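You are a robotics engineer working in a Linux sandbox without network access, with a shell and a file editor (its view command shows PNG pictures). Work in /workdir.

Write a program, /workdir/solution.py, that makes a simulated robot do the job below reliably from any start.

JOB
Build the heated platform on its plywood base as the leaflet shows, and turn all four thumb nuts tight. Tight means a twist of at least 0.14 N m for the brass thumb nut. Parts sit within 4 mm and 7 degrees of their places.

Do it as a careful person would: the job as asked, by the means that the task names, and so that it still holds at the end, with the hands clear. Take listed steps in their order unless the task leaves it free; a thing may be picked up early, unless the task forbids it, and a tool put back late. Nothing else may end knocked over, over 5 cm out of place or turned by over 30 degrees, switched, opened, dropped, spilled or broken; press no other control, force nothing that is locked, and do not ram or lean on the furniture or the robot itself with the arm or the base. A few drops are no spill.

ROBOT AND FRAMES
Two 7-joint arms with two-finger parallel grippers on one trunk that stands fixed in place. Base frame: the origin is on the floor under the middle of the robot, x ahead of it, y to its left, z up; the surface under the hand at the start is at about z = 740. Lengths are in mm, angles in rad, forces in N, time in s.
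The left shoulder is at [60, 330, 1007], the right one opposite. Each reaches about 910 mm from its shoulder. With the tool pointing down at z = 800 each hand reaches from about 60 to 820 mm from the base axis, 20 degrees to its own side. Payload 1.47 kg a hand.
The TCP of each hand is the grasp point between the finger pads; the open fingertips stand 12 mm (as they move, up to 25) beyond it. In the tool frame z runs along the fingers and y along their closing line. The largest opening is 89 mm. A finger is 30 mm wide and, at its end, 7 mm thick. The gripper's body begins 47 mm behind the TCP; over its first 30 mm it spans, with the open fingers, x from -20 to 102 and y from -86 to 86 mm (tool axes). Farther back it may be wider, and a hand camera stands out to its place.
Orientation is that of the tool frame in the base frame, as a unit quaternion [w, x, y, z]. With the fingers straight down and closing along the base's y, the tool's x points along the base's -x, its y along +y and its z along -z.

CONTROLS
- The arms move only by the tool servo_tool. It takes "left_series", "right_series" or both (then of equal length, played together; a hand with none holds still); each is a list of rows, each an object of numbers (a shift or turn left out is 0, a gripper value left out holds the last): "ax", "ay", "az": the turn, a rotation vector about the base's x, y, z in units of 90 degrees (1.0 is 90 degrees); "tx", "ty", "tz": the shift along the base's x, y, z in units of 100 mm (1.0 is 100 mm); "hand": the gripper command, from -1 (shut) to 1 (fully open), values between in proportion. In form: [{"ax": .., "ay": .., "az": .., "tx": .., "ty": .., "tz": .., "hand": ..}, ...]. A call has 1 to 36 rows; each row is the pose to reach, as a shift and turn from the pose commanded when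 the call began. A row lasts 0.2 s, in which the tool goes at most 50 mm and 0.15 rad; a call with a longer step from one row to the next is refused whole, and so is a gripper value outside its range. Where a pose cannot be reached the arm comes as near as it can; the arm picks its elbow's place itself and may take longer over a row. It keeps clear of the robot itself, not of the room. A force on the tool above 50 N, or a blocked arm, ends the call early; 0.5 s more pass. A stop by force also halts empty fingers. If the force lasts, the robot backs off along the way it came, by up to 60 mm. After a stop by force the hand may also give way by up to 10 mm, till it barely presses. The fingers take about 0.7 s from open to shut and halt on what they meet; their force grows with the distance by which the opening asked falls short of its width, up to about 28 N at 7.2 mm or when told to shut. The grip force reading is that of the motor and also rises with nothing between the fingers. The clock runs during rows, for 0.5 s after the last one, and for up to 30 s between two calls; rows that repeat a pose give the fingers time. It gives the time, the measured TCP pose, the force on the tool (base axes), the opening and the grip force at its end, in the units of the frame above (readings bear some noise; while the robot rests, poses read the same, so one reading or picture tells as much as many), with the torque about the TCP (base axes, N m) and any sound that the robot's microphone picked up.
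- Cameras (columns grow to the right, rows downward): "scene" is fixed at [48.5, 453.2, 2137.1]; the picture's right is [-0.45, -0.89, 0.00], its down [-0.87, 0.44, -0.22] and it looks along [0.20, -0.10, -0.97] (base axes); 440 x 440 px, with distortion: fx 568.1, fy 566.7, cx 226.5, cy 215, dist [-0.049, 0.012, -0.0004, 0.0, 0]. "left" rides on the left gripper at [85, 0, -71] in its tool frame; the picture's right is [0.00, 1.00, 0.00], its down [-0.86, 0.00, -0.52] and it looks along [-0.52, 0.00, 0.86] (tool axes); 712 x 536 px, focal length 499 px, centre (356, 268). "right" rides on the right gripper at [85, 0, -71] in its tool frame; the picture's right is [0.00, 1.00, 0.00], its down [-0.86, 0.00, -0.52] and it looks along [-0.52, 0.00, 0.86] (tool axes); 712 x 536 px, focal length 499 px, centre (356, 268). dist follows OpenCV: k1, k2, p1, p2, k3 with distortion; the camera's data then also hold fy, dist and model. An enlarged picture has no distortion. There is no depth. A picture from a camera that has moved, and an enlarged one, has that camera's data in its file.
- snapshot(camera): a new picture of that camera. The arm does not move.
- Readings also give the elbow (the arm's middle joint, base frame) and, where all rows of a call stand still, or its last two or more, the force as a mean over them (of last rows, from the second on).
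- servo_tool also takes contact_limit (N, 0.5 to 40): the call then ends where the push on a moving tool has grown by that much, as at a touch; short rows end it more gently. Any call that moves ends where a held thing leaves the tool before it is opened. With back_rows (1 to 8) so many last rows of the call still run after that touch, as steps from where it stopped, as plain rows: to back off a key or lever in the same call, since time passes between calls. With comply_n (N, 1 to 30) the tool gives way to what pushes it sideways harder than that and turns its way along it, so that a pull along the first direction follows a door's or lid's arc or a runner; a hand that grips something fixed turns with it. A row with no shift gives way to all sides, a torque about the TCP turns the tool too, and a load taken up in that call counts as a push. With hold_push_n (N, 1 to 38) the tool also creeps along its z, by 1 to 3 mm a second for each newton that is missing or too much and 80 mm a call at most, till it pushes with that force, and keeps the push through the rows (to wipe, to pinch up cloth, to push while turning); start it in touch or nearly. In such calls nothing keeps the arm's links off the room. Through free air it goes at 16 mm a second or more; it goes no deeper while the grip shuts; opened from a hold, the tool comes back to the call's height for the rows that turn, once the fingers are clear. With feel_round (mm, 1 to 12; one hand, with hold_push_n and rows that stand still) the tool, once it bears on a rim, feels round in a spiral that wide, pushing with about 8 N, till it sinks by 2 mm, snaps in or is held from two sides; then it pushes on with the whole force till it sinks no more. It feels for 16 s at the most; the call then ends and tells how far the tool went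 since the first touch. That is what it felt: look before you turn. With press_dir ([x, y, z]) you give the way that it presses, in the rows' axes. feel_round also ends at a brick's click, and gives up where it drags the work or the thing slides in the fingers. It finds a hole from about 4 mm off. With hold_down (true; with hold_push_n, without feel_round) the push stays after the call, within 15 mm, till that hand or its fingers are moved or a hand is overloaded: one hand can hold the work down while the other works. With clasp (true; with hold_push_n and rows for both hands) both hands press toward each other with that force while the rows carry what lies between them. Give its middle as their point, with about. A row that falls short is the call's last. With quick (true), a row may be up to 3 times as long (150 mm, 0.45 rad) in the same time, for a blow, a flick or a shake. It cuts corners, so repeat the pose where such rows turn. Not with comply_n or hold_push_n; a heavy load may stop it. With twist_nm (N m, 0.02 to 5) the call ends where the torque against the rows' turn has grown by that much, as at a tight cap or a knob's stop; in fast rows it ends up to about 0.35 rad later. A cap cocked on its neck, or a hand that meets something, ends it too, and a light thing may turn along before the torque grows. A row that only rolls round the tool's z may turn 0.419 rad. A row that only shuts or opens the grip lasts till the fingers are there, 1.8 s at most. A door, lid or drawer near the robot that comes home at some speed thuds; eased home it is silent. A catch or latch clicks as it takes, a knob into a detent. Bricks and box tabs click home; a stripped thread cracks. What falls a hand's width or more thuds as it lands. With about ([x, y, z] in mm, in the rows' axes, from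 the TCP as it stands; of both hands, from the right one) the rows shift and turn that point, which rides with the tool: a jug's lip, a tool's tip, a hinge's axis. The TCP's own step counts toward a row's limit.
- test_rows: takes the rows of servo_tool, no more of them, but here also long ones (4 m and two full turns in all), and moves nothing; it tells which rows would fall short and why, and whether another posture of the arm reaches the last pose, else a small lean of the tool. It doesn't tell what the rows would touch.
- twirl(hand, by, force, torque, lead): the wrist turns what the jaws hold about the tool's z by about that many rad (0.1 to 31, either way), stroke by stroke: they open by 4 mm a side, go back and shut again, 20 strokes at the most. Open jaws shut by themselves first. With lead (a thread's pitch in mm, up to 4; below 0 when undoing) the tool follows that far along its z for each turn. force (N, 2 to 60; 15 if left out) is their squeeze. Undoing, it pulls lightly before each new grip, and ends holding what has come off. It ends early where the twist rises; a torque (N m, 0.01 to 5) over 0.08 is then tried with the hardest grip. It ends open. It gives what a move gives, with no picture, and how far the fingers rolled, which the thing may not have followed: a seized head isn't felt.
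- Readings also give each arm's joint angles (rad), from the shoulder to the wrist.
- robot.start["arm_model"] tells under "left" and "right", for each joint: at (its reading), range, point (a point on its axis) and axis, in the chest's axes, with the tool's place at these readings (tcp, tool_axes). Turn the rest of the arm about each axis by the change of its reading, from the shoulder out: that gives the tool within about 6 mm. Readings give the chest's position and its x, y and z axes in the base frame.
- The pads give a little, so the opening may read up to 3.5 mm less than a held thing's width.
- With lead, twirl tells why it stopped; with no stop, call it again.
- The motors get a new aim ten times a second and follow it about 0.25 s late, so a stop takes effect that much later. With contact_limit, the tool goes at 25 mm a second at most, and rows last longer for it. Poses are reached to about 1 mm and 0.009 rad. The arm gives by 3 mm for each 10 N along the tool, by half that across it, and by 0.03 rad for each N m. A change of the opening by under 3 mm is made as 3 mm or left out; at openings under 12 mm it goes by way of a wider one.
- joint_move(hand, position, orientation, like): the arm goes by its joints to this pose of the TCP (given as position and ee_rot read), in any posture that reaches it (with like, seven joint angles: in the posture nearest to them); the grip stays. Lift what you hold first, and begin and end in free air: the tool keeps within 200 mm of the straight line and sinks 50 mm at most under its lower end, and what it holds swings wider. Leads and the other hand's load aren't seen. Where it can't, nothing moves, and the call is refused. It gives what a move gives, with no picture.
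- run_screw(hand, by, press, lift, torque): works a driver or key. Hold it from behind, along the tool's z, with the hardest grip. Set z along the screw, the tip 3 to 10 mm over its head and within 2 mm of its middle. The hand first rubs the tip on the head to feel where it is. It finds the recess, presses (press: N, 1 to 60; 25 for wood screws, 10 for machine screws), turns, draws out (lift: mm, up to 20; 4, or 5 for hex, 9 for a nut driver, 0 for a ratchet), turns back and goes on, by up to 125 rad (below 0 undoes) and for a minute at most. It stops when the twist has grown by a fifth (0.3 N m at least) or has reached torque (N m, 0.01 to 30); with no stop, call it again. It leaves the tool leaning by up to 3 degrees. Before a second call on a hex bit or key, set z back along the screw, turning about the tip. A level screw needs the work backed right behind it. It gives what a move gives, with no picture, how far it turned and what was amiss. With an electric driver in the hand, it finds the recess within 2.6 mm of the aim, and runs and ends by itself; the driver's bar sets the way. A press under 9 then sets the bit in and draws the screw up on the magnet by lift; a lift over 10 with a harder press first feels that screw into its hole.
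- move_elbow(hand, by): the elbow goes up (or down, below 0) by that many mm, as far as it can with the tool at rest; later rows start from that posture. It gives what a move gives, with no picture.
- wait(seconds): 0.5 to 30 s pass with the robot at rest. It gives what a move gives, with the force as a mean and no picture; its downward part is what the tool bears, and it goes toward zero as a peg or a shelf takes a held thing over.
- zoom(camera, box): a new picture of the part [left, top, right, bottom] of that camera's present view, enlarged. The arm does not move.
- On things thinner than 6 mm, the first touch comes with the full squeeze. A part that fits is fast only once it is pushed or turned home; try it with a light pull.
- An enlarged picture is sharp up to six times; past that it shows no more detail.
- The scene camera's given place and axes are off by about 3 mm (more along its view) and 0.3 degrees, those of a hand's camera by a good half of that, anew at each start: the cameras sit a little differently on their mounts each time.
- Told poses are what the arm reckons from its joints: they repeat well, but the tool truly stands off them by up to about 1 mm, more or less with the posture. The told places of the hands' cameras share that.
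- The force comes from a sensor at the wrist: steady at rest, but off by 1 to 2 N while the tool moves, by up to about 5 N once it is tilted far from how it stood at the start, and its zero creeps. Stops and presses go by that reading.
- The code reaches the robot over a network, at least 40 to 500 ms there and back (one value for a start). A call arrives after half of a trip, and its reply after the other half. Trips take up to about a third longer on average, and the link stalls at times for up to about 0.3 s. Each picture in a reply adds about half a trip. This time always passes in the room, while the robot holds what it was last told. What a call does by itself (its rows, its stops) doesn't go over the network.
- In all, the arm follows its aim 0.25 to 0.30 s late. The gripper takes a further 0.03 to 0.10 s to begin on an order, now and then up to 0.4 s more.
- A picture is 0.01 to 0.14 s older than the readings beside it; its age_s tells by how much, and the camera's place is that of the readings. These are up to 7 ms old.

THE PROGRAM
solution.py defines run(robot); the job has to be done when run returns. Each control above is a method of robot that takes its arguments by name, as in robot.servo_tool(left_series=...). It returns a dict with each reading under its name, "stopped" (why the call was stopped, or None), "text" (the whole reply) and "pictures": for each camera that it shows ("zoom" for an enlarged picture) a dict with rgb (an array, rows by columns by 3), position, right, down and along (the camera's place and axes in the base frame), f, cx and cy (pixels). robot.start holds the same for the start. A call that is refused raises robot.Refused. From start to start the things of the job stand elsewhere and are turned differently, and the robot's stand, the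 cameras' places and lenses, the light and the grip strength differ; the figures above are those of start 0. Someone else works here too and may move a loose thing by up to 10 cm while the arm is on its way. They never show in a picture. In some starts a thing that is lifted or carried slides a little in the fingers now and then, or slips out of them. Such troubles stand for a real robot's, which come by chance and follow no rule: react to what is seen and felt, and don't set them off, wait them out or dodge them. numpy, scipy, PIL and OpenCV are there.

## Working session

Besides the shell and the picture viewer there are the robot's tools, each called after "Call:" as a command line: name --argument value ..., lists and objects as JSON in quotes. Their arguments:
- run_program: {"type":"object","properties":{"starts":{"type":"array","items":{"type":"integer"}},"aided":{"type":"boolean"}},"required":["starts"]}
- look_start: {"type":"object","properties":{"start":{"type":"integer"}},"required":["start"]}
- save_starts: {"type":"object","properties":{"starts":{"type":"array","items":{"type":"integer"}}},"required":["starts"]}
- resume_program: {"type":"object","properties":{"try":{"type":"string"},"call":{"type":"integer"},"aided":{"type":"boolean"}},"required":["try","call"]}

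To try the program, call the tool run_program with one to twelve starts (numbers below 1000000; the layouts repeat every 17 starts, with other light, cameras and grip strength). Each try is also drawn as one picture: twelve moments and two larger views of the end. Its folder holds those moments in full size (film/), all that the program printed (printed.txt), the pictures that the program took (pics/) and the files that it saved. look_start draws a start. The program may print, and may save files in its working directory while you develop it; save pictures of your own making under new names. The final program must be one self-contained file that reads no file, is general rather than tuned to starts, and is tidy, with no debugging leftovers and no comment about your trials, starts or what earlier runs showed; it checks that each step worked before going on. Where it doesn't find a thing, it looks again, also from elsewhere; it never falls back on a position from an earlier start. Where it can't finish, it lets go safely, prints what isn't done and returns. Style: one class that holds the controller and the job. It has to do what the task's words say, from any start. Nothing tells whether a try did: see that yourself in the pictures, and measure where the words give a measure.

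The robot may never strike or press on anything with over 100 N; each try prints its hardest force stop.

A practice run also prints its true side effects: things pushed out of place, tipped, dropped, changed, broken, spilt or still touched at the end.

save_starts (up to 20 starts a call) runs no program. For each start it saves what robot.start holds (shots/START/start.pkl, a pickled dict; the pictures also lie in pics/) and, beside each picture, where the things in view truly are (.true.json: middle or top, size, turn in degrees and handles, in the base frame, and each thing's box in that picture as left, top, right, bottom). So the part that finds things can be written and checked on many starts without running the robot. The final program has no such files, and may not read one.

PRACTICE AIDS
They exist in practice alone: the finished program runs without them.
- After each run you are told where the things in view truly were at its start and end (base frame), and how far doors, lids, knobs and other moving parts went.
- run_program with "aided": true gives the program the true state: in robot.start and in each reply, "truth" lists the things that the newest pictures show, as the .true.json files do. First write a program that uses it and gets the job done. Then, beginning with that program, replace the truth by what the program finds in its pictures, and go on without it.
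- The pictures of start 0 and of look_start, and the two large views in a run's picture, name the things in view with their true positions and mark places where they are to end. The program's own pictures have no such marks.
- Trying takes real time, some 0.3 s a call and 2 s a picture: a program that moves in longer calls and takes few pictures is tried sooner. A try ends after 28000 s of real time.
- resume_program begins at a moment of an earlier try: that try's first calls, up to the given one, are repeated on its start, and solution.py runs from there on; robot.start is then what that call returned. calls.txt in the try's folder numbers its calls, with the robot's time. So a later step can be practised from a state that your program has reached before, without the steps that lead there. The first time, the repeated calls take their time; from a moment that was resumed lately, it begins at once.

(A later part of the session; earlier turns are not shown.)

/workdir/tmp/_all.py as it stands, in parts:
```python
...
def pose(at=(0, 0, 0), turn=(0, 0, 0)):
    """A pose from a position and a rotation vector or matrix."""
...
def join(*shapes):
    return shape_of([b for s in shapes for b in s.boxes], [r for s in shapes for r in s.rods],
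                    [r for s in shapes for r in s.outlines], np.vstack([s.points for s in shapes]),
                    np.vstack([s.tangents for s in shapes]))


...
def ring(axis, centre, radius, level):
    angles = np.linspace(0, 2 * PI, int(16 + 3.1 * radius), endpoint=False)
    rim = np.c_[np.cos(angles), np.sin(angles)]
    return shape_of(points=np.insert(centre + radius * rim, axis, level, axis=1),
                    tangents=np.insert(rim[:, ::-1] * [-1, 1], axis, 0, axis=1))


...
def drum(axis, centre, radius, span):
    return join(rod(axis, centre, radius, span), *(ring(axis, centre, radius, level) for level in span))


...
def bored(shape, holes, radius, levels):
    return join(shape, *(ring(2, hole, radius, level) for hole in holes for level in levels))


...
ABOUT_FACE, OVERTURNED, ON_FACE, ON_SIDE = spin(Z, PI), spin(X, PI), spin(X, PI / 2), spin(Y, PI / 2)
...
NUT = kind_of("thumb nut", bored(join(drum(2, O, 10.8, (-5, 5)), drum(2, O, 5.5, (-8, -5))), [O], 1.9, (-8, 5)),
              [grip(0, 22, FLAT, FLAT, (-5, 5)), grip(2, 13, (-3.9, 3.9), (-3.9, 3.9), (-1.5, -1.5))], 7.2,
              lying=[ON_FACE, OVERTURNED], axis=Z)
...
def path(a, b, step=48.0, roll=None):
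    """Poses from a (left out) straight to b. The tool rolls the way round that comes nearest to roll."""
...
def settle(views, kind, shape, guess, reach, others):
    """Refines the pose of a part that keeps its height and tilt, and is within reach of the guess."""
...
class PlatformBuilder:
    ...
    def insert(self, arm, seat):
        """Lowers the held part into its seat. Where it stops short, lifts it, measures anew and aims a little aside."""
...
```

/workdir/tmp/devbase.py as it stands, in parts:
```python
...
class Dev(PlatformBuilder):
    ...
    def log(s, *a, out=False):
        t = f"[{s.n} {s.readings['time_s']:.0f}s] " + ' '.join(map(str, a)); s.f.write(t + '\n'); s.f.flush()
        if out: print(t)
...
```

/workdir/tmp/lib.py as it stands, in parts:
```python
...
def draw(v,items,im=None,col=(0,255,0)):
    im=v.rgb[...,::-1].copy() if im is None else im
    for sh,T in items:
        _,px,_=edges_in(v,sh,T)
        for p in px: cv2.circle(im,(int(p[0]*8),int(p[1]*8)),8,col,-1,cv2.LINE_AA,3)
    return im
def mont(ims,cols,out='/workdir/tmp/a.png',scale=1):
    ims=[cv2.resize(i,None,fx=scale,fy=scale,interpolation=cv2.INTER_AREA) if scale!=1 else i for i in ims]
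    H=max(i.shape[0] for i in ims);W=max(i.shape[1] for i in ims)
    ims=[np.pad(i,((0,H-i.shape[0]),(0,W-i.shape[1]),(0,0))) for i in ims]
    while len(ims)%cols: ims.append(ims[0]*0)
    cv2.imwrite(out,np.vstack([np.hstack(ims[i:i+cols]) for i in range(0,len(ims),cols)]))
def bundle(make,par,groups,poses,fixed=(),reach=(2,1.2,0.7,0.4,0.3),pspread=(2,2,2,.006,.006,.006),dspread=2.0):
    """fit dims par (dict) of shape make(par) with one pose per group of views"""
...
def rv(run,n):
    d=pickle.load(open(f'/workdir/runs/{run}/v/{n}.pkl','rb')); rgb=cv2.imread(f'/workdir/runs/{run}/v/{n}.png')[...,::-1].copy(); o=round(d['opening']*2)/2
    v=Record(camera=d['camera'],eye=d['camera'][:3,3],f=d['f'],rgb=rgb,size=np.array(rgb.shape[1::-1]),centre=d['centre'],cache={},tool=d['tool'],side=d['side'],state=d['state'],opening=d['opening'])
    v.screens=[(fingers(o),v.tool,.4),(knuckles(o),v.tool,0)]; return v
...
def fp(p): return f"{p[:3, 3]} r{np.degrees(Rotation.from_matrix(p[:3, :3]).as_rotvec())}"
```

View /workdir/tmp/a.png

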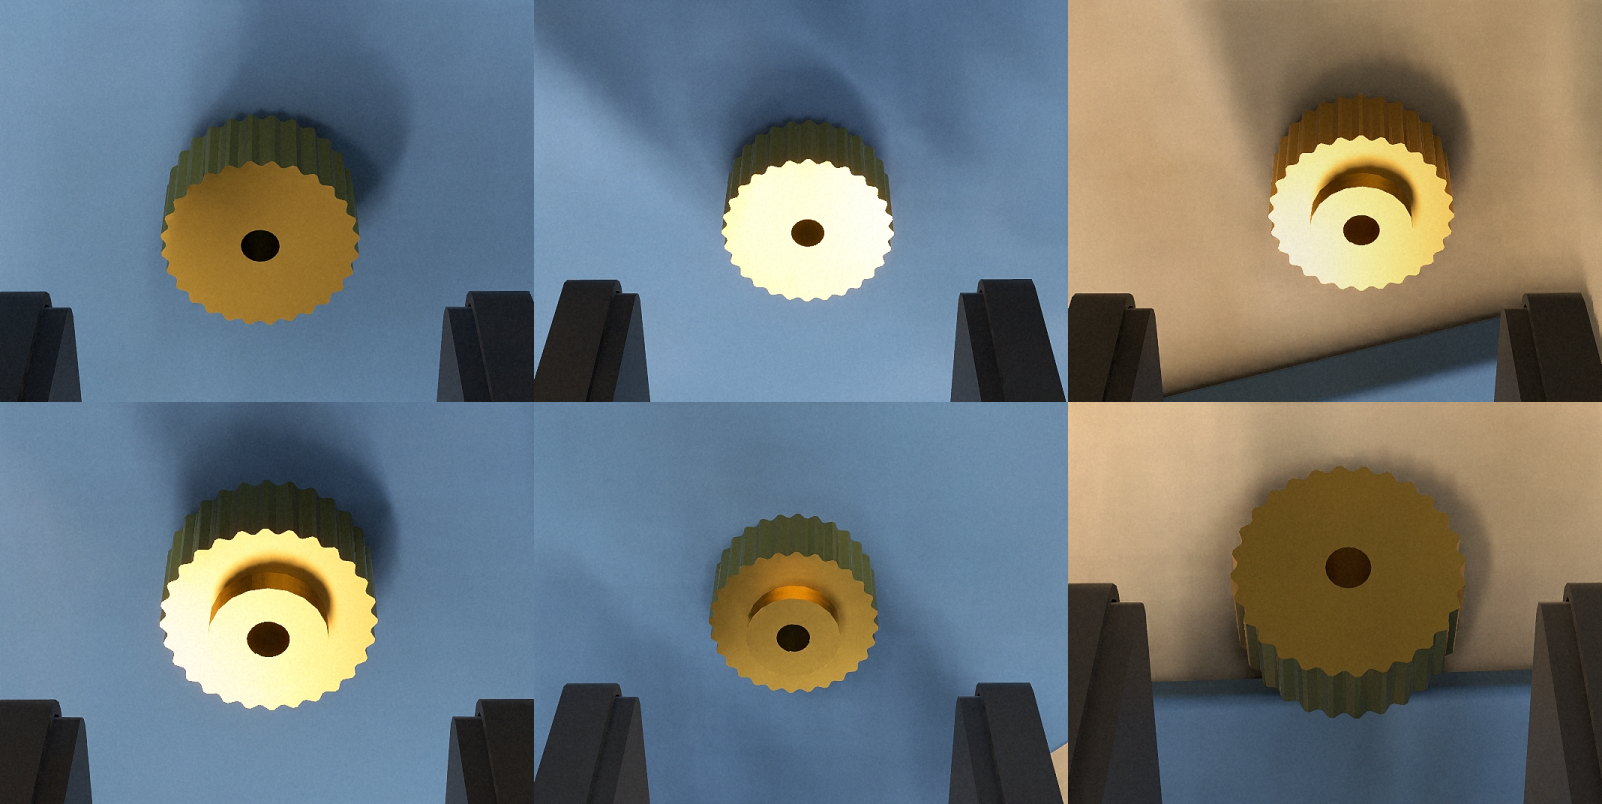

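```bash
cd /workdir; cat > tmp/t30.py <<'E'
from lib import *
R='014_start33'
def make(p):
    return join(drum(2,O,p['R'],(-5,p['top'])),drum(2,O,p['r'],(p['hub'],-5)),ring(2,O,p['h'],p['top']),ring(2,O,p['h'],p['hub']))
G=[];P=[]
for n,at,flip in ((250,(404.15,123.41,757.85),0),(265,(491.06,9.68,757.75),0),(310,(373.29,-76.65,744.88),1),(312,(373.13,-76.63,744.92),1),(324,(408.22,4.11,755.6),1),(326,(408.65,3.61,755.54),1),(352,(408.14,4.23,756),1),(364,(413.5,-2,755),1)):
    v=rv(R,n); T=pose(at)@(OVERTURNED if flip else np.eye(4))
    sh=make(dict(R=10.8,top=5,r=6,hub=-9,h=2.1))
    T,s=settle([v],NUT,sh,T,4,[]); G.append([v]);P.append(T); print(n,T[:3,3],s)
par,P=bundle(make,dict(R=10.8,top=5,r=6,hub=-9,h=2.1),G,P,pspread=(2,2,.5,.003,.003,.003),reach=(1.2,.8,.6,.5,.5))
for T in P: print(fp(T))
mont([draw(g[0],[(make(par),T)]) for g,T in zip(G,P)][:6],3,scale=.75)
E
cd tmp; OMP_NUM_THREADS=1 timeout 300 python3 t30.py
```

```text
250 [403.915 123.514 757.881] 0.9090909090909091
265 [491.017   9.87  757.884] 0.9181818181818182
310 [373.121 -76.859 744.903] 0.7616279069767442
312 [373.022 -76.697 744.935] 0.7267441860465116
324 [408.053   3.809 755.574] 0.6627906976744186
326 [408.784   3.076 755.532] 0.7325581395348837
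352 [408.26    4.059 756.006] 0.7558139534883721
364 [412.761  -0.905 754.955] 0.6976744186046512
R=10.94(0.02) top=4.55(0.04) r=5.98(0.01) hub=-8.00(0.02) h=2.12(0.01) | med res 0.046
[403.993 123.198 758.727] r[-0.164 -0.159  0.002]
[490.981   9.812 758.398] r[-0.12   0.047  0.   ]
[373.142 -76.527 744.939] r[179.978   0.     -0.034]
[372.981 -76.575 745.095] r[179.887   0.      0.055]
[408.328   4.7   755.152] r[179.919  -0.003   0.334]
[408.332   3.797 755.21 ] r[179.872  -0.002   0.313]
[407.532   4.784 755.438] r[179.825  -0.001   0.319]
[412.667  -1.18  754.784] r[179.999  -0.      0.189]
```

View /workdir/tmp/a.png

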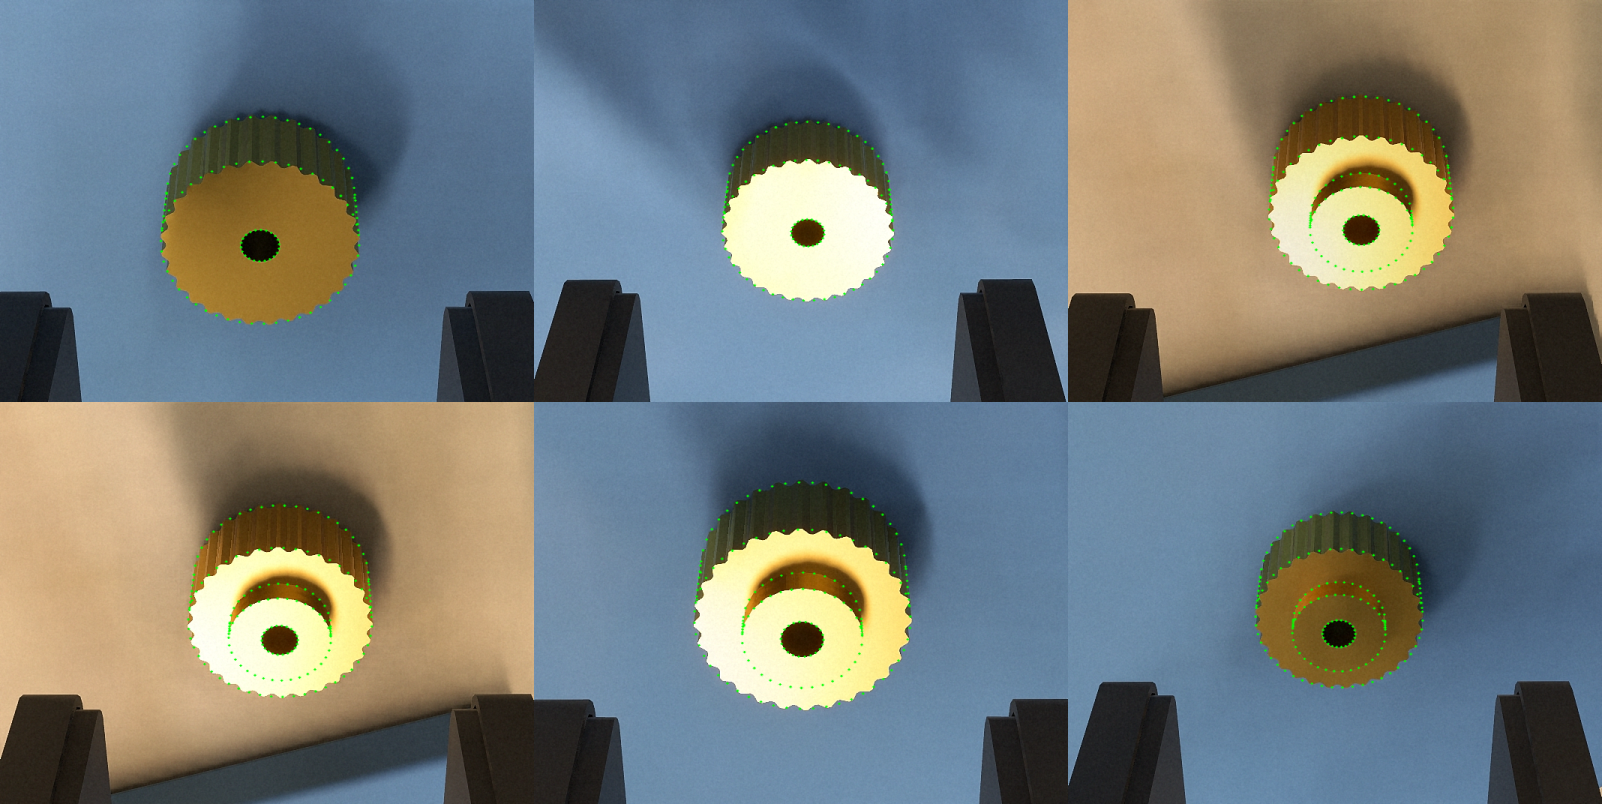

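```bash
cd /workdir; cat > tmp/t31.py <<'E'
from lib import *
import re
def make(k): return bored(join(drum(2,O,10.9,(-5,5)),drum(2,O,6,(-8,-5))),[O]*k,2.1,(-8,5))
for R in sys.argv[1:]:
  for l in open(f'../runs/{R}/log.txt'):
    m=re.match(r'\[(\d+) \d+s\]\s+inspect thumb nut \[([^\]]*)\] r\[([^\]]*)\]',l)
    if not m: continue
    n=int(m[1]); at=np.array(m[2].split(),float); r=np.radians(np.array(m[3].split(),float)); T=pose(at,r)
    if abs(T[2,2])<.95 or at[2]>770: continue
    v=rv(R,n); lev=750 if at[2]>752 else 740; out=[]
    for k in (1,2,3):
        sh=make(k)
        out.append(np.array([settle([v],NUT,sh,pose((*at[:2],lev+h))@rest,4,[])[1] for rest,h in ((np.eye(4),8),(OVERTURNED,5))]).round(2))
    print(R,n,'flip' if T[2,2]<0 else 'up',*out)
E
cd tmp; OMP_NUM_THREADS=1 timeout 500 python3 t31.py 014_start33 014_start28 014_start30 014_start48 011_start12 011_start22
```

```text
014_start33 250 up [0.85 0.44] [0.87 0.49] [0.89 0.54]
014_start33 265 up [0.86 0.41] [0.89 0.38] [0.91 0.52]
014_start33 310 flip [0.56 0.82] [0.51 0.84] [0.67 0.86]
014_start33 312 flip [0.57 0.81] [0.52 0.84] [0.66 0.85]
014_start33 324 flip [0.48 0.8 ] [0.6  0.82] [0.65 0.84]
014_start33 326 flip [0.58 0.88] [0.61 0.89] [0.66 0.9 ]
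014_start33 338 flip [0.57 0.85] [0.62 0.88] [0.68 0.88]
014_start33 340 flip [0.55 0.85] [0.61 0.87] [0.67 0.88]
014_start33 352 flip [0.55 0.88] [0.52 0.89] [0.68 0.9 ]
014_start33 354 flip [0.57 0.83] [0.6  0.85] [0.66 0.87]
014_start33 356 flip [0.6  0.87] [0.59 0.89] [0.66 0.9 ]
014_start33 364 up [0.61 0.83] [0.54 0.85] [0.64 0.87]
014_start28 237 up [0.82 0.38] [0.85 0.35] [0.87 0.47]
014_start28 252 up [0.8  0.41] [0.83 0.42] [0.86 0.48]
014_start28 298 up [0.82 0.39] [0.85 0.35] [0.87 0.32]
014_start28 306 up [0.83 0.35] [0.87 0.32] [0.88 0.47]
014_start28 321 up [0.86 0.37] [0.89 0.31] [0.92 0.46]
014_start30 267 up [0.81 0.41] [0.84 0.43] [0.86 0.5 ]
014_start30 282 up [0.79 0.37] [0.82 0.44] [0.84 0.5 ]
014_start30 305 up [0.87 0.44] [0.9  0.48] [0.91 0.53]
014_start30 320 up [0.78 0.39] [0.82 0.44] [0.84 0.49]
014_start48 363 up [0.84 0.48] [0.88 0.43] [0.88 0.52]
014_start48 378 up [0.9  0.41] [0.92 0.47] [0.94 0.52]
014_start48 401 up [0.83 0.41] [0.86 0.44] [0.88 0.5 ]
014_start48 421 up [0.85 0.47] [0.89 0.45] [0.9  0.53]
011_start12 306 up [0.81 0.46] [0.84 0.42] [0.86 0.47]
011_start12 322 up [0.81 0.43] [0.84 0.44] [0.86 0.5 ]
011_start12 338 up [0.78 0.4 ] [0.82 0.45] [0.84 0.5 ]
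011_start12 354 up [0.85 0.42] [0.88 0.44] [0.9 0.5]
011_start22 245 up [0.81 0.4 ] [0.86 0.39] [0.88 0.45]
011_start22 262 up [0.82 0.41] [0.85 0.41] [0.87 0.48]
011_start22 279 up [0.81 0.42] [0.84 0.36] [0.86 0.49]
011_start22 310 up [0.8  0.48] [0.84 0.54] [0.87 0.59]
011_start22 312 up [0.86 0.4 ] [0.88 0.41] [0.9  0.47]
```

```bash
cd /workdir; grep -h -A1 "twirl" runs/014_start{28,30,33,48}/log.txt runs/011*/log.txt runs/01[23]*/log.txt | grep -v '^--' | sed -E 's/ +/ /g; s/.torque.: 0.2, //; s/ T \[[^]]*\]//; s/(left|right)_[a-z_ ]*: [^|]*\|//g' | cut -c1-330 | head -70
```

```text
[270 570s] l twirl {'by': 31.0, 'lead': 0.7} 61.8s -> [667.9 308.2 828.3] F [-0.2 -0.7 0.6] o 33.7 0.0 
[270 570s] TEXT fingers rolled: 18.675 | strokes: 7
[271 640s] l twirl {'by': 31.0, 'lead': 0.7} 69.9s -> [668.5 308.1 829.1] F [-0.3 -0.4 0.5] o 33.1 0.1 
[271 640s] TEXT fingers rolled: 18.675 | strokes: 7
[272 642s] l twirl {'by': 17.65, 'lead': 0.7} 2.9s -> [669.5 308.2 831.3] F [-0.1 -0.7 0. ] o 0.0 21.0 the grip shut on nothing
[272 642s] TEXT fingers rolled: 0.0 | strokes: 0 | stopped: the grip shut on nothing
[279 676s] l twirl {'by': 31.0, 'lead': 0.7} 23.0s -> [668. 307.6 824.2] F [-0.5 -0.6 0.6] o 32.4 0.1 the twist at the wrist rose to the torque asked for
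[279 676s] TEXT fingers rolled: 1.012 | strokes: 2 | stopped: the twist at the wrist rose to the torque asked for
[280 688s] l twirl {'by': -3.012, 'lead': -0.7} 12.0s -> [668.3 307.7 824.4] F [-0.3 -0.4 0.3] o 32.0 0.0 
[280 688s] TEXT fingers rolled: -3.019 | strokes: 2
[287 713s] l twirl {'by': 31.0, 'lead': 0.7} 15.6s -> [668.4 307.4 823.8] F [-0.5 -0.7 0.5] o 32.0 0.0 the twist at the wrist rose to the torque asked for
[287 713s] TEXT fingers rolled: 2.793 | strokes: 3 | stopped: the twist at the wrist rose to the torque asked for
[288 725s] l twirl {'by': -4.793, 'lead': -0.7} 12.6s -> [668.6 307.5 823.6] F [-0.5 -1. 0.2] o 33.1 0.0 the twist at the wrist rose to the torque asked for
[288 725s] TEXT fingers rolled: -0.017 | strokes: 2 | stopped: the twist at the wrist rose to the torque asked for
[295 747s] l twirl {'by': 31.0, 'lead': 0.7} 11.7s -> [667.9 306.7 822. ] F [-0.2 -0.7 0.4] o 32.4 0.1 the twist at the wrist rose to the torque asked for
[295 747s] TEXT fingers rolled: 0.017 | strokes: 2 | stopped: the twist at the wrist rose to the torque asked for
[300 562s] l twirl {'by': 31.0, 'lead': 0.7} 59.3s -> [668.6 207.6 823.9] F [ 0. -0.1 -0.7] o 32.3 0.1 
[300 562s] TEXT fingers rolled: 17.279 | strokes: 7
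[301 630s] l twirl {'by': 31.0, 'lead': 0.7} 67.8s -> [668.3 207.6 822.8] F [-0.1 0.4 -0.3] o 31.9 0.0 
[301 630s] TEXT fingers rolled: 18.85 | strokes: 7
[302 652s] l twirl {'by': 18.870999999999995, 'lead': 0.7} 22.1s -> [668.4 207.3 822.5] F [ 0.1 0.1 -0.6] o 32.8 0.1 the twist at the wrist rose to the torque asked for
[302 652s] TEXT fingers rolled: 1.518 | strokes: 3 | stopped: the twist at the wrist rose to the torque asked for
[283 606s] l twirl {'by': 31.0, 'lead': 0.7} 59.9s -> [569.3 305.9 826.1] F [-0.1 -0.1 0.6] o 31.9 0.0 
[283 606s] TEXT fingers rolled: 16.93 | strokes: 6
[284 676s] l twirl {'by': 31.0, 'lead': 0.7} 69.3s -> [569. 306.6 824.7] F [-0.1 0.1 0.8] o 31.9 0.0 
[284 676s] TEXT fingers rolled: 18.85 | strokes: 7
[285 706s] l twirl {'by': 19.22, 'lead': 0.7} 31.0s -> [569.6 306.9 824.2] F [0.1 0. 0.7] o 31.9 0.1 the twist at the wrist rose to the torque asked for
[285 706s] TEXT fingers rolled: 2.321 | strokes: 4 | stopped: the twist at the wrist rose to the torque asked for
[396 758s] l twirl {'by': 31.0, 'lead': 0.7} 60.0s -> [619.6 306.7 827. ] F [ 0.2 -0.6 -0.5] o 32.5 0.0 
[396 758s] TEXT fingers rolled: 17.104 | strokes: 6
[397 818s] l twirl {'by': 31.0, 'lead': 0.7} 59.8s -> [619.7 306.9 826.1] F [ 0.4 -1.1 -0.4] o 33.2 0.1 
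[397 818s] TEXT fingers rolled: 15.708 | strokes: 6
[398 852s] l twirl {'by': 22.188000000000002, 'lead': 0.7} 34.0s -> [619.2 306.9 825.8] F [ 0.2 -1.2 -0.6] o 32.8 0.2 the twist at the wrist rose to the torque asked for
[398 852s] TEXT fingers rolled: 4.922 | strokes: 4 | stopped: the twist at the wrist rose to the torque asked for
[317 711s] l twirl {'by': 31, 'lead': np.float64(0.7)} 64.5s -> [468.8 349.3 819. ] F [0.3 0.2 0.1] o 31.9 0.1 
[317 711s] TEXT fingers rolled: 19.897 | strokes: 7
[318 787s] l twirl {'by': 31, 'lead': np.float64(0.7)} 76.2s -> [469.4 349.3 818.4] F [0.2 0. 0.1] o 31.6 0.0 the twist at the wrist rose to the torque asked for
[318 787s] TEXT fingers rolled: 17.977 | strokes: 8 | stopped: the twist at the wrist rose to the torque asked for
[333 880s] l twirl {'by': 31, 'lead': np.float64(0.7)} 70.7s -> [468.6 255.8 818.7] F [0.3 0.3 0.4] o 32.8 0.1 
[333 880s] TEXT fingers rolled: 20.246 | strokes: 7
[334 957s] l twirl {'by': 31, 'lead': np.float64(0.7)} 76.9s -> [468.3 256.8 817.6] F [0.3 0.4 0.2] o 33.3 0.1 the twist at the wrist rose to the torque asked for
[334 957s] TEXT fingers rolled: 18.343 | strokes: 8 | stopped: the twist at the wrist rose to the torque asked for
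[349 1051s] l twirl {'by': 31, 'lead': np.float64(0.7)} 70.3s -> [375.6 349.2 821. ] F [0.1 0.4 0.4] o 33.6 0.1 
[349 1051s] TEXT fingers rolled: 19.024 | strokes: 7
[350 1135s] l twirl {'by': 31, 'lead': np.float64(0.7)} 84.4s -> [375.4 348.8 820.2] F [0.2 0.3 0.6] o 33.3 0.0 the twist at the wrist rose to the torque asked for
[350 1135s] TEXT fingers rolled: 19.042 | strokes: 9 | stopped: the twist at the wrist rose to the torque asked for
[365 1221s] l twirl {'by': 31, 'lead': np.float64(0.7)} 62.2s -> [375.4 257.5 820.7] F [0. 0.3 0.7] o 33.3 0.0 
[365 1221s] TEXT fingers rolled: 17.628 | strokes: 7
[366 1290s] l twirl {'by': 31, 'lead': np.float64(0.7)} 69.3s -> [375.3 256.5 819.7] F [ 0.3 -0.2 0.6] o 32.5 0.1 
[366 1290s] TEXT fingers rolled: 18.85 | strokes: 7
[367 1315s] l twirl {'by': 31, 'lead': np.float64(0.7)} 24.9s -> [375.9 257.1 819.6] F [ 0. -0.1 0.8] o 32.5 0.0 the twist at the wrist rose to the torque asked for
[367 1315s] TEXT fingers rolled: 2.391 | strokes: 3 | stopped: the twist at the wrist rose to the torque asked for
[370 723s] l twirl {'by': 31, 'lead': np.float64(0.7)} 60.7s -> [569. 299.3 820.3] F [0.2 0.4 0. ] o 32.8 0.0 
[370 723s] TEXT fingers rolled: 17.628 | strokes: 7
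[371 793s] l twirl {'by': 31, 'lead': np.float64(0.7)} 70.2s -> [568.5 299.5 818.8] F [ 0.3 0.4 -0.1] o 32.0 0.0 
[371 793s] TEXT fingers rolled: 18.85 | strokes: 7
[372 816s] l twirl {'by': 31, 'lead': np.float64(0.7)} 23.0s -> [568.1 298.8 818.8] F [0.2 0.4 0. ] o 31.7 0.1 the twist at the wrist rose to the torque asked for
[372 816s] TEXT fingers rolled: 1.501 | strokes: 3 | stopped: the twist at the wrist rose to the torque asked for
[392 902s] l twirl {'by': 31, 'lead': np.float64(0.7)} 60.4s -> [567.6 207.5 823.3] F [0.5 0.6 0. ] o 32.0 0.1 
[392 902s] TEXT fingers rolled: 17.628 | strokes: 7
[393 971s] l twirl {'by': 31, 'lead': np.float64(0.7)} 68.9s -> [568.6 206.3 820.9] F [0.4 0.7 0.1] o 32.0 0.0 
[393 971s] TEXT fingers rolled: 18.85 | strokes: 7
[394 996s] l twirl {'by': 31, 'lead': np.float64(0.7)} 24.7s -> [568.9 206.8 820.7] F [0.5 0.6 0. ] o 32.5 0.0 the twist at the wrist rose to the torque asked for
[394 996s] TEXT fingers rolled: 2.269 | strokes: 3 | stopped: the twist at the wrist rose to the torque asked for
[256 465s] l twirl {'by': 31, 'lead': np.float64(0.7)} 63.1s -> [618.4 350.3 819.9] F [-0.6 0.6 0. ] o 32.8 0.2 
[256 465s] TEXT fingers rolled: 20.595 | strokes: 7
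[257 525s] l twirl {'by': 31, 'lead': np.float64(0.7)} 60.3s -> [618.4 348.7 818.8] F [-0.5 0.6 0.1] o 32.8 0.0 
[257 525s] TEXT fingers rolled: 15.708 | strokes: 6
[258 547s] l twirl {'by': 31, 'lead': np.float64(0.7)} 22.4s -> [618.5 347.9 818.7] F [-0.6 0.6 0. ] o 32.0 0.0 the twist at the wrist rose to the torque asked for
[258 547s] TEXT fingers rolled: 1.466 | strokes: 3 | stopped: the twist at the wrist rose to the torque asked forgrep: runs/01[23]*/log.txt: No such file or directory
```

```bash
cd /workdir; W=260 ./lg 014_start28 262 300 a | head -70; W=260 ./lg 014_start30 290 304 a
```

```text
[262 494s] measure hold d[-0.17 -0.05 0.05] r[-0.02 -0.14 -0.] base d[-0.61 -0.1 -0.03] r[-0.02 -0. -0.06] [0.91 0.9 0.9 0.9 0.77] in base [45.97 46.64 46.9] r[-0.19 -0.2 -19.98] no truth
[262 494s] fits True d[0.64 0.03 1.1] r[-0.16 0.22 0.]
[263 499s] l 1r [0. 0. 0.] h-0.37 4.4s -> [669.3 308.4 824.] F [-0.1 -0.7 0.4] o 27.5 0.0 
[264 500s] l 3r [0.03 0.16 40.] 1.5s -> [668.8 308.5 864.2] F [0. -0.5 0.6] o 27.5 0.0 
[265 500s] review [0.91] in base [46.08 46.52 46.98] no truth
[265 500s] fits True d[0.52 -0.08 1.18] r[-0.41 0.62 0.]
[266 502s] l 3r [-0.13 -0.3 2.84] h-0.28 2.3s -> [668.5 308.7 867.1] F [0. -0.4 0.1] o 31.7 0.1 
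[268 502s] review [0.86] in base [46.02 46.78 47.49] no truth
[269 508s] l 9r [0.68 -0.17 -39.28] {cl7} 5.4s -> [669.8 308.4 827.1] F [0. -0.6 0.4] o 31.7 0.0 
[270 570s] l twirl {'by': 31.0, 'torque': 0.2, 'lead': 0.7} 61.8s -> [667.9 308.2 828.3] F [-0.2 -0.7 0.6] o 33.7 0.0 
[270 570s] TEXT fingers rolled: 18.675 | strokes: 7
[271 640s] l twirl {'by': 31.0, 'torque': 0.2, 'lead': 0.7} 69.9s -> [668.5 308.1 829.1] F [-0.3 -0.4 0.5] o 33.1 0.1 
[271 640s] TEXT fingers rolled: 18.675 | strokes: 7
[272 642s] l twirl {'by': 17.65, 'torque': 0.2, 'lead': 0.7} 2.9s -> [669.5 308.2 831.3] F [-0.1 -0.7 0.] o 0.0 21.0 the grip shut on nothing
[272 642s] TEXT fingers rolled: 0.0 | strokes: 0 | stopped: the grip shut on nothing
[273 644s] l 3r [-0.07 0.56 40.] 1.5s -> [669.1 308.8 872.1] F [-0.4 -0.4 0.3] o 0.0 21.3 
[273 644s] TROUBLE tighten it did not get tight
[274 646s] l 3r [0.04 -0.45 -3.6] h-0.28 1.9s -> [669.6 307.7 868.6] F [-0.2 -0.7 0.6] o 32.0 0.0 
[277 646s] inspect thumb nut [667.04 307.82 803.55] r[-1.35 1.15 -110.31] d[-3.1 0.22 -2.76] r[0.48 0.85 0.02] [0.25 0.5 0.39 0.26 0.42 0.26 0.24 0.24 0.75 0.82 0.64 0.64] no truth
[277 646s] review [0.25 0.5 0.39 0.26 0.42 0.26 0.24 0.24 0.75 0.82 0.64 0.64] in base [45.83 43.68 44.73] no truth
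[278 653s] l 10r [-2.5 -0.18 -43.92] {cl7} 7.0s -> [666.8 308.3 823.7] F [-0.3 -0.6 0.5] o 32.0 0.0 
[279 676s] l twirl {'by': 31.0, 'torque': 0.2, 'lead': 0.7} 23.0s -> [668. 307.6 824.2] F [-0.5 -0.6 0.6] o 32.4 0.1 the twist at the wrist rose to the torque asked for
[279 676s] TEXT fingers rolled: 1.012 | strokes: 2 | stopped: the twist at the wrist rose to the torque asked for
[280 688s] l twirl {'by': -3.012, 'torque': 0.2, 'lead': -0.7} 12.0s -> [668.3 307.7 824.4] F [-0.3 -0.4 0.3] o 32.0 0.0 
[280 688s] TEXT fingers rolled: -3.019 | strokes: 2
[281 689s] l 1r [0. 0. 0.] h-0.28 1.0s -> [668.3 307.7 824.4] F [-0.1 -0.7 0.] o 32.0 0.1 
[282 690s] l 3r [-0.08 0.01 40.] 1.5s -> [668.6 307.2 864.5] F [-0.3 -0.6 0.2] o 32.0 0.1 
[282 690s] TROUBLE tighten it jammed on the thread
[283 692s] l 3r [-1.18 0.11 -0.15] h-0.28 1.5s -> [667.2 307.8 864.] F [-0.1 -0.8 0.3] o 32.4 0.1 
[285 692s] review [0.8] in base [45.53 43.74 44.96] no truth
[286 697s] l 9r [-0.54 0.34 -40.02] {cl7} 5.2s -> [666.6 307.8 823.3] F [-0.5 -0.9 0.3] o 32.0 0.0 
[287 713s] l twirl {'by': 31.0, 'torque': 0.2, 'lead': 0.7} 15.6s -> [668.4 307.4 823.8] F [-0.5 -0.7 0.5] o 32.0 0.0 the twist at the wrist rose to the torque asked for
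[287 713s] TEXT fingers rolled: 2.793 | strokes: 3 | stopped: the twist at the wrist rose to the torque asked for
[288 725s] l twirl {'by': -4.793, 'torque': 0.2, 'lead': -0.7} 12.6s -> [668.6 307.5 823.6] F [-0.5 -1. 0.2] o 33.1 0.0 the twist at the wrist rose to the torque asked for
[288 725s] TEXT fingers rolled: -0.017 | strokes: 2 | stopped: the twist at the wrist rose to the torque asked for
[289 726s] l 1r [0. 0. 0.] h-0.28 1.1s -> [668.5 307.5 823.6] F [-0.1 -1. 0.4] o 33.1 0.2 
[290 728s] l 3r [0.07 0.04 40.] 1.5s -> [668.6 307.8 864.5] F [-0.4 -0.9 0.3] o 33.1 0.0 
[290 728s] TROUBLE tighten it jammed on the thread
[291 729s] l 3r [-2.09 0.61 0.5] h-0.28 1.4s -> [666.2 308. 864.1] F [-0.1 -1. 0.2] o 33.1 0.1 
[293 729s] review [0.72] in base [45.73 45.33 42.22] no truth
[294 735s] l 10r [1.2 -0.78 -42.24] {cl7} 5.7s -> [667.6 307. 821.6] F [-0.3 -0.9 0.5] o 33.1 0.1 
[295 747s] l twirl {'by': 31.0, 'torque': 0.2, 'lead': 0.7} 11.7s -> [667.9 306.7 822.] F [-0.2 -0.7 0.4] o 32.4 0.1 the twist at the wrist rose to the torque asked for
[295 747s] TEXT fingers rolled: 0.017 | strokes: 2 | stopped: the twist at the wrist rose to the torque asked for
[296 748s] l 3r [0.07 0.04 40.] 1.4s -> [667.8 306.8 861.9] F [-0.2 -0.8 0.6] o 32.4 0.0 
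[296 748s] INSTALL thumb nut [46. 46. 41.6] True 274s real 2029
[296 748s] choose thumb nut [565.82 -17.16 757.73] direct left cost 2.7 w 22 open [32.0, 28.0] tool [0. 0. 18.46] r[127.28 127.28 0.] tilts [0, 0] 1.4cpu
[297 752s] l 10r [-102.14 -323.89 -45.81] h-0.28 4.4s -> [565.8 -17.6 816.2] F [-0.3 -0.8 0.2] o 32.4 0.1 
[298 752s] inspect thumb nut [566.58 -15.74 757.76] r[-0.01 0.01 0.] d[0.76 1.42 0.03] r[0. -0. 0.] [0.82 0.83 0.8 0.34 0.32 0.29] no truth
[299 756s] l 9r [0.77 1.65 -39.98] {cl7} 3.5s -> [566.8 -15.5 776.5] F [-0.3 -0.9 0.4] o 32.4 0.1 
[300 757s] l 1r [0. 0. 0.] h-1.00 1.2s -> [566.6 -15.3 776.3] F [-0.3 -0.9 0.4] o 22.0 27.7 
[290 493s] l 6r [-0.02 0.01 -13.44] {cl4} 2.1s -> [668.8 213.2 826.3] F [0.3 0.1 0.5] o 21.2 28.4 stopped in row 6 
[290 493s] lower left 0.68 d[-0.02 -0.12 0.68] r[-0.07 -0.01 -0.05]
[292 493s] measure hold d[0.09 0. 0.09] r[0.01 0.11 0.] base d[-0.09 -0.11 -0.07] r[0.06 0.01 -0.06] [0.84 0.83 0.81 0.87 0.68] in base [46.07 46.07 46.55] r[0.18 -0.27 -95.3] no truth
[292 493s] fits True d[0.06 -0.07 0.75] r[-0.28 0.07 0.]
[293 496s] l 1r [0. 0. 0.] h-0.37 3.2s -> [668.8 213.3 826.3] F [0.1 0.4 0.1] o 28.3 0.1 
[294 497s] l 3r [1.01 10.45 38.6] 1.1s -> [669.9 223.8 864.8] F [-0.2 0.1 0.2] o 28.3 0.1 
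[295 497s] review [0.82] in base [46.4 46.1 47.61] no truth
[295 497s] fits True d[0.1 -0.4 1.81] r[0.07 0.96 0.]
[296 499s] l 4r [-1.66 -17.47 2.36] h-0.28 1.7s -> [668.4 205.9 867.9] F [-0.1 -0.4 0.1] o 32.3 0.0 
[298 499s] review [0.79] in base [46.8 46.21 46.66] no truth
[299 503s] l 9r [0.21 -0.02 -40.95] {cl7} 4.5s -> [668.5 206.2 826.1] F [0. 0.3 -0.2] o 32.3 0.0 
[300 562s] l twirl {'by': 31.0, 'torque': 0.2, 'lead': 0.7} 59.3s -> [668.6 207.6 823.9] F [0. -0.1 -0.7] o 32.3 0.1 
[300 562s] TEXT fingers rolled: 17.279 | strokes: 7
[301 630s] l twirl {'by': 31.0, 'torque': 0.2, 'lead': 0.7} 67.8s -> [668.3 207.6 822.8] F [-0.1 0.4 -0.3] o 31.9 0.0 
[301 630s] TEXT fingers rolled: 18.85 | strokes: 7
[302 652s] l twirl {'by': 18.870999999999995, 'torque': 0.2, 'lead': 0.7} 22.1s -> [668.4 207.3 822.5] F [0.1 0.1 -0.6] o 32.8 0.1 the twist at the wrist rose to the torque asked for
[302 652s] TEXT fingers rolled: 1.518 | strokes: 3 | stopped: the twist at the wrist rose to the torque asked for
[303 654s] l 3r [0.4 0.51 39.99] 1.2s -> [668.8 208.3 863.2] F [0. 0.1 -0.1] o 32.8 0.1 
[303 654s] INSTALL thumb nut [46. 46. 41.6] True 181s real 1710
[303 654s] choose thumb nut [677.9 -96.81 757.7] direct left cost 3.9 w 22 open [32.0, 28.0] tool [0. -5.57 20.8] r[-119.27 -119.27 -15.7] tilts [15, 15] 3.5cpu
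[304 660s] l 9r [-0.93 -292.24 -45.36] h-0.28 6.1s -> [667.6 -84.2 817.1] F [0.1 0.4 -0.2] o 32.8 0.1 
```

```bash
cd /workdir; W=260 ./lg 014_start33 200 250 | head -50; cat tmp/t18.py
```

```text
[200 386s] measure hold d[0.1 -0.01 -0.06] r[0.07 -0.03 -0.03] base d[-0.11 -0.03 -0.12] r[-0.03 0.02 -0.12] [0.89 0.89 0.88 0.86 0.81] in base [-0.17 0.59 22.29] r[-0.06 0.04 0.29] tr[-0.02 0.56 0.14] yaw -90.0 tilt 0
[200 386s] fits True d[0.59 0.17 0.29] r[0.04 0.06 0.29]
[203 390s] review [0.92] in base [0.28 0.09 21.68] tr[0.48 -0.01 0.74] yaw -90.0 tilt 0
[203 390s] fits True d[0.09 -0.28 -0.32] r[-0.04 0.12 0.25]
[203 390s] INSTALL heater [0. 0. 22.] True 27s real 839
[203 390s] choose clamp bar [385.47 262.23 754.62] direct left cost 2.2 w 14 open [24.0, 20.0] tool [0. 0. 22.65] r[0. 180. 0.] tilts [0, 0] 0.4cpu
[205 395s] inspect clamp bar [385.01 264.39 754.72] r[-0.03 -0. 90.12] d[-0.46 2.16 0.09] r[-0.01 0. 0.09] [0.95 0.95] tr[-0.01 -0.39 0.28] yaw -90.0 tilt 0
[210 404s] measure hold d[-0.2 0.04 0.04] r[0.02 -1.6 -0.05] base d[0.63 -0.09 -0.3] r[0.05 0.04 0.28] [0.71 0.77 0.75 0.58 0.84] in base [-0.35 46.1 63.5] r[2.71 -0.11 179.97] tr[-0.18 -0.66 -1.87] yaw -90.0 tilt 0
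[212 411s] l 12r [0. 0.03 -27.8] {cl4} 3.3s -> [569.9 352.7 814.2] F [-0.3 0.3 0.7] o 14.1 28.0 stopped in row 12 
[212 411s] lower left 3.5 d[-0.21 0.16 3.5] r[0.04 0.05 0.02]
[214 413s] measure hold d[-0.67 -0.02 -8.16] r[-0.03 -17.1 0.15] base d[-0.43 -0.38 0.05] r[-0.04 -0.02 0.01] [0.7 0.77 0.75 0.52 0.82] in base [-1.1 46.07 64.67] r[26.8 -0.03 177.86] tr[0.31 -1.07 -10.11] yaw -90.0 tilt 2
[215 417s] l 6r [-0.17 3.08 -10.31] {cl8} 3.7s -> [571.1 358.5 843.4] F [0.1 -0.1 -0.1] o 14.1 28.2 stopped in row 5 
[215 417s] TROUBLE clamp bar it met something on the way down
[218 424s] l 15r [-0.33 0.92 -34.58] {cl3} 2.8s -> [423.8 601.3 785.6] F [0.3 0.3 0.5] o 14.1 28.1 stopped in row 10 
[218 424s] lower left 15.15 d[0.84 -1.58 15.15] r[0.09 -0.09 -0.07]
[222 430s] HUNT ['clamp bar'] -> [] [('clamp bar', '[424.54 594.54 754.8] r[-0.02 0.02 -89.48]', np.float64(1.0))] 2s
[222 430s] choose clamp bar [377.48 456.12 754.65] direct left cost 2.1 w 14 open [24.0, 20.0] tool [0. 0. 23.06] r[0. 180. 0.] tilts [0, 0] 0.6cpu
[224 435s] inspect clamp bar [377.3 457.15 754.83] r[0.01 -0.03 59.8] d[-0.18 1.03 0.19] r[-0. 0. 0.08] [1. 1.] tr[-0.3 -0.15 0.17] yaw -120.0 tilt 0
[229 445s] measure hold d[0.19 -0.01 -0.05] r[-0. 0.03 0.08] base d[0.35 0.01 -0.13] r[0.01 0.01 -0.01] [0.85 0.79 0.85 0.89 0.85] in base [0.83 45.82 63.28] r[-0.06 -0.01 179.67] tr[0.19 -0.14 0.42] yaw -90.0 tilt 0
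[231 452s] l 12r [-0.03 -0.07 -27.85] {cl4} 3.6s -> [569.9 352.7 811.7] F [0.2 0.2 0.8] o 14.1 28.1 stopped in row 12 
[231 452s] lower left 0.18 d[-0.07 -0.01 0.18] r[0.06 0.08 0.05]
[232 452s] measure hold d[-0.07 -0.04 0.15] r[0.02 -0.08 -0.08] base d[-0.28 0.13 -0.] r[0.03 -0.03 -0.02] [0.84 0.73 0.71 0.85 0.88] in base [0.03 46.26 28.62] r[-0.13 -0.01 -179.74] tr[0.05 -0.03 0.07] yaw -90.0 tilt 0
[232 452s] fits True d[0.26 -0.03 0.02] r[0.08 0.01 0.26]
[235 457s] review [0.97] in base [0.11 46.56 29.23] tr[-0.25 0.05 -0.55] yaw -90.0 tilt 0
[235 457s] fits True d[0.56 -0.11 0.63] r[-0.1 0.39 0.25]
[235 457s] INSTALL clamp bar [0. 46. 28.6] True 66s real 1039
[235 457s] choose clamp bar [424.54 594.54 754.8] direct left cost 2.0 w 14 open [24.0, 20.0] tool [0. 0. 22.14] r[180. 0. 0.] tilts [0, 0] 0.6cpu
[237 460s] inspect clamp bar [424.03 595.36 755.18] r[0.01 0.04 -89.5] d[-0.52 0.82 0.37] r[0.03 -0. -0.02] [1. 1.] tr[-0.03 -1.36 -0.18] yaw -90.0 tilt 0
[242 469s] measure hold d[1.78 -0.03 0.15] r[0.01 0.06 -0.01] base d[0.11 -0.45 0.71] r[0.08 -0.04 0.11] [0.9 0.91 0.9 0.91 0.89] in base [1.32 -45.92 62.47] r[0.18 -0.23 0.27] tr[0.17 0.16 -0.43] yaw -90.0 tilt 0
[244 476s] lower left -0.14 d[-0.03 -0.19 -0.14] r[-0.15 -0.11 0.13]
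[245 476s] measure hold d[-0.03 -0.02 0.09] r[0.04 -0.02 -0.02] base d[-0.51 0.04 -0.21] r[-0.06 -0. -0.05] [0.81 0.76 0.74 0.81 0.84] in base [0.35 -45.43 28.59] r[0.19 -0.12 0.34] tr[0.16 0.02 -0.34] yaw -90.0 tilt 0
[245 476s] fits True d[0.57 -0.35 -0.01] r[-0.12 -0.19 0.34]
[248 482s] review [0.94] in base [0.4 -45.64 28.88] tr[0.37 0.07 -0.63] yaw -90.0 tilt 0
[248 482s] fits True d[0.36 -0.39 0.28] r[-0.04 0.15 0.3]
[248 482s] INSTALL clamp bar [0. -46. 28.6] True 25s real 1151
[248 482s] choose thumb nut [404.07 122.63 757.75] direct left cost 2.7 w 22 open [32.0, 28.0] tool [0. 0. 18.44] r[127.28 127.28 0.] tilts [0, 0] 1.4cpu
[250 486s] inspect thumb nut [404.15 123.41 757.85] r[-0.01 -0.01 -0.] d[0.09 0.78 0.1] r[-0. -0. -0.] [0.83 0.81 0.81 0.39 0.39 0.44] no truth
import sys,re; sys.path.insert(0,'tmp')
from lib import *
import _all
def events(run,pat):
    for l in open(f'runs/{run}/log.txt'):
        if re.search(pat,l): yield int(l[1:].split()[0]),l
def sessions(run):
    "lists of (n, seatedflag) per pick"
    out=[];low=False
    for n,l in events(run,'choose|measure hold|lower left'):
        if 'choose' in l: out.append([]); direct='direct' in l
        elif 'lower' in l: low='left' in l and float(l.split('left')[1].split()[0])<2.5
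        elif direct: out[-1].append((n,low)); low=False
    return [s for s in out if s]
def views_at(run,n):
    v=rv(run,n); return [rv(run,n-1),v] if v.f>520 else [v]
if __name__=='__main__':
  _all.WITNESSES=float(sys.argv[1]); _all.BLEED=float(sys.argv[2]); comp=int(sys.argv[3]); hs=float(sys.argv[4])
  H={};S={};B=[];SH=[]
  for run in ('011_start12','011_start18','011_start22'):
    for ses in sessions(run):
        if run=='011_start18' and ses[0][0]>398: continue
        g=None;prev=None
        for n,low in ses[:3]:
            vs=views_at(run,n); b=restore(vs[0].state,0); arm=[a for a in b.arms if a.held][0]; kind=arm.held.kind; tool=vs[0].tool
            g=arm.hold if g is None else g
            w,sh=fit(vs,kind.shape,tool@arm.hold,(hs,0.3,hs,0.006,0.02,0.006),axes=tool,mean=tool@g)
            h=inv(tool)@w; H.setdefault(kind.name,[]).append(np.r_[(h-g)[:3,3],np.degrees(turn_between(g,h))])
            level=pose((*b.base[:2,3],MAT_TOP+9),Z*np.arctan2(b.base[1,0],b.base[0,0]))
            seated=[t for t in b.things if t.seat is not None]
            if comp:
                shape=join(BASE,*(moved(t.kind.shape,t.seat[:3,3]) for t in seated)); others=[(kind.shape,w,0.7)]
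            else:
                shape=BASE; others=[(t.kind.shape,t.pose,0.7) for t in seated]+[(kind.shape,w,0.7)]
            base,sb=fit(vs,shape,b.base,(2,2,1,0.004,0.004,0.01),3,others,mean=level); SH.append(sb)
            if prev is not None: B.append(np.r_[(base-prev)[:3,3],np.degrees(turn_between(prev,base))])
            prev=base
            if low:
                seats=np.array([x for k,x in STEPS if k is kind][0],float)+[0,0,THREAD*(kind is NUT)]; p=(inv(base)@w)[:3,3]
                S.setdefault(kind.name,[]).append(p-seats[norm(seats-p,1).argmin()])
  np.set_printoptions(precision=2)
  print(sys.argv[1:],'base step rms',np.sqrt(np.mean(np.square(B),0)),'share min',np.sort(SH)[:3])
  for k in H: print(f'{k:14}','hold mean',np.mean(H[k],0)[[0,2,4]],'max',np.abs(H[k]).max(0)[[0,2,4]],'| seat mean',np.mean(S[k],0),'sd',np.std(S[k],0))
```

```bash
cd /workdir; python3 - <<'E'
import sys,glob; sys.path.insert(0,'tmp')
from lib import *
fs=[f for n in range(205,216) for f in glob.glob(f'runs/014_start33/v/{n}.jpg')]
print(fs)
mont([cv2.imread(f) for f in fs][:4],2,scale=1)
E
```

```text
['runs/014_start33/v/205.jpg', 'runs/014_start33/v/210.jpg', 'runs/014_start33/v/214.jpg']
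```

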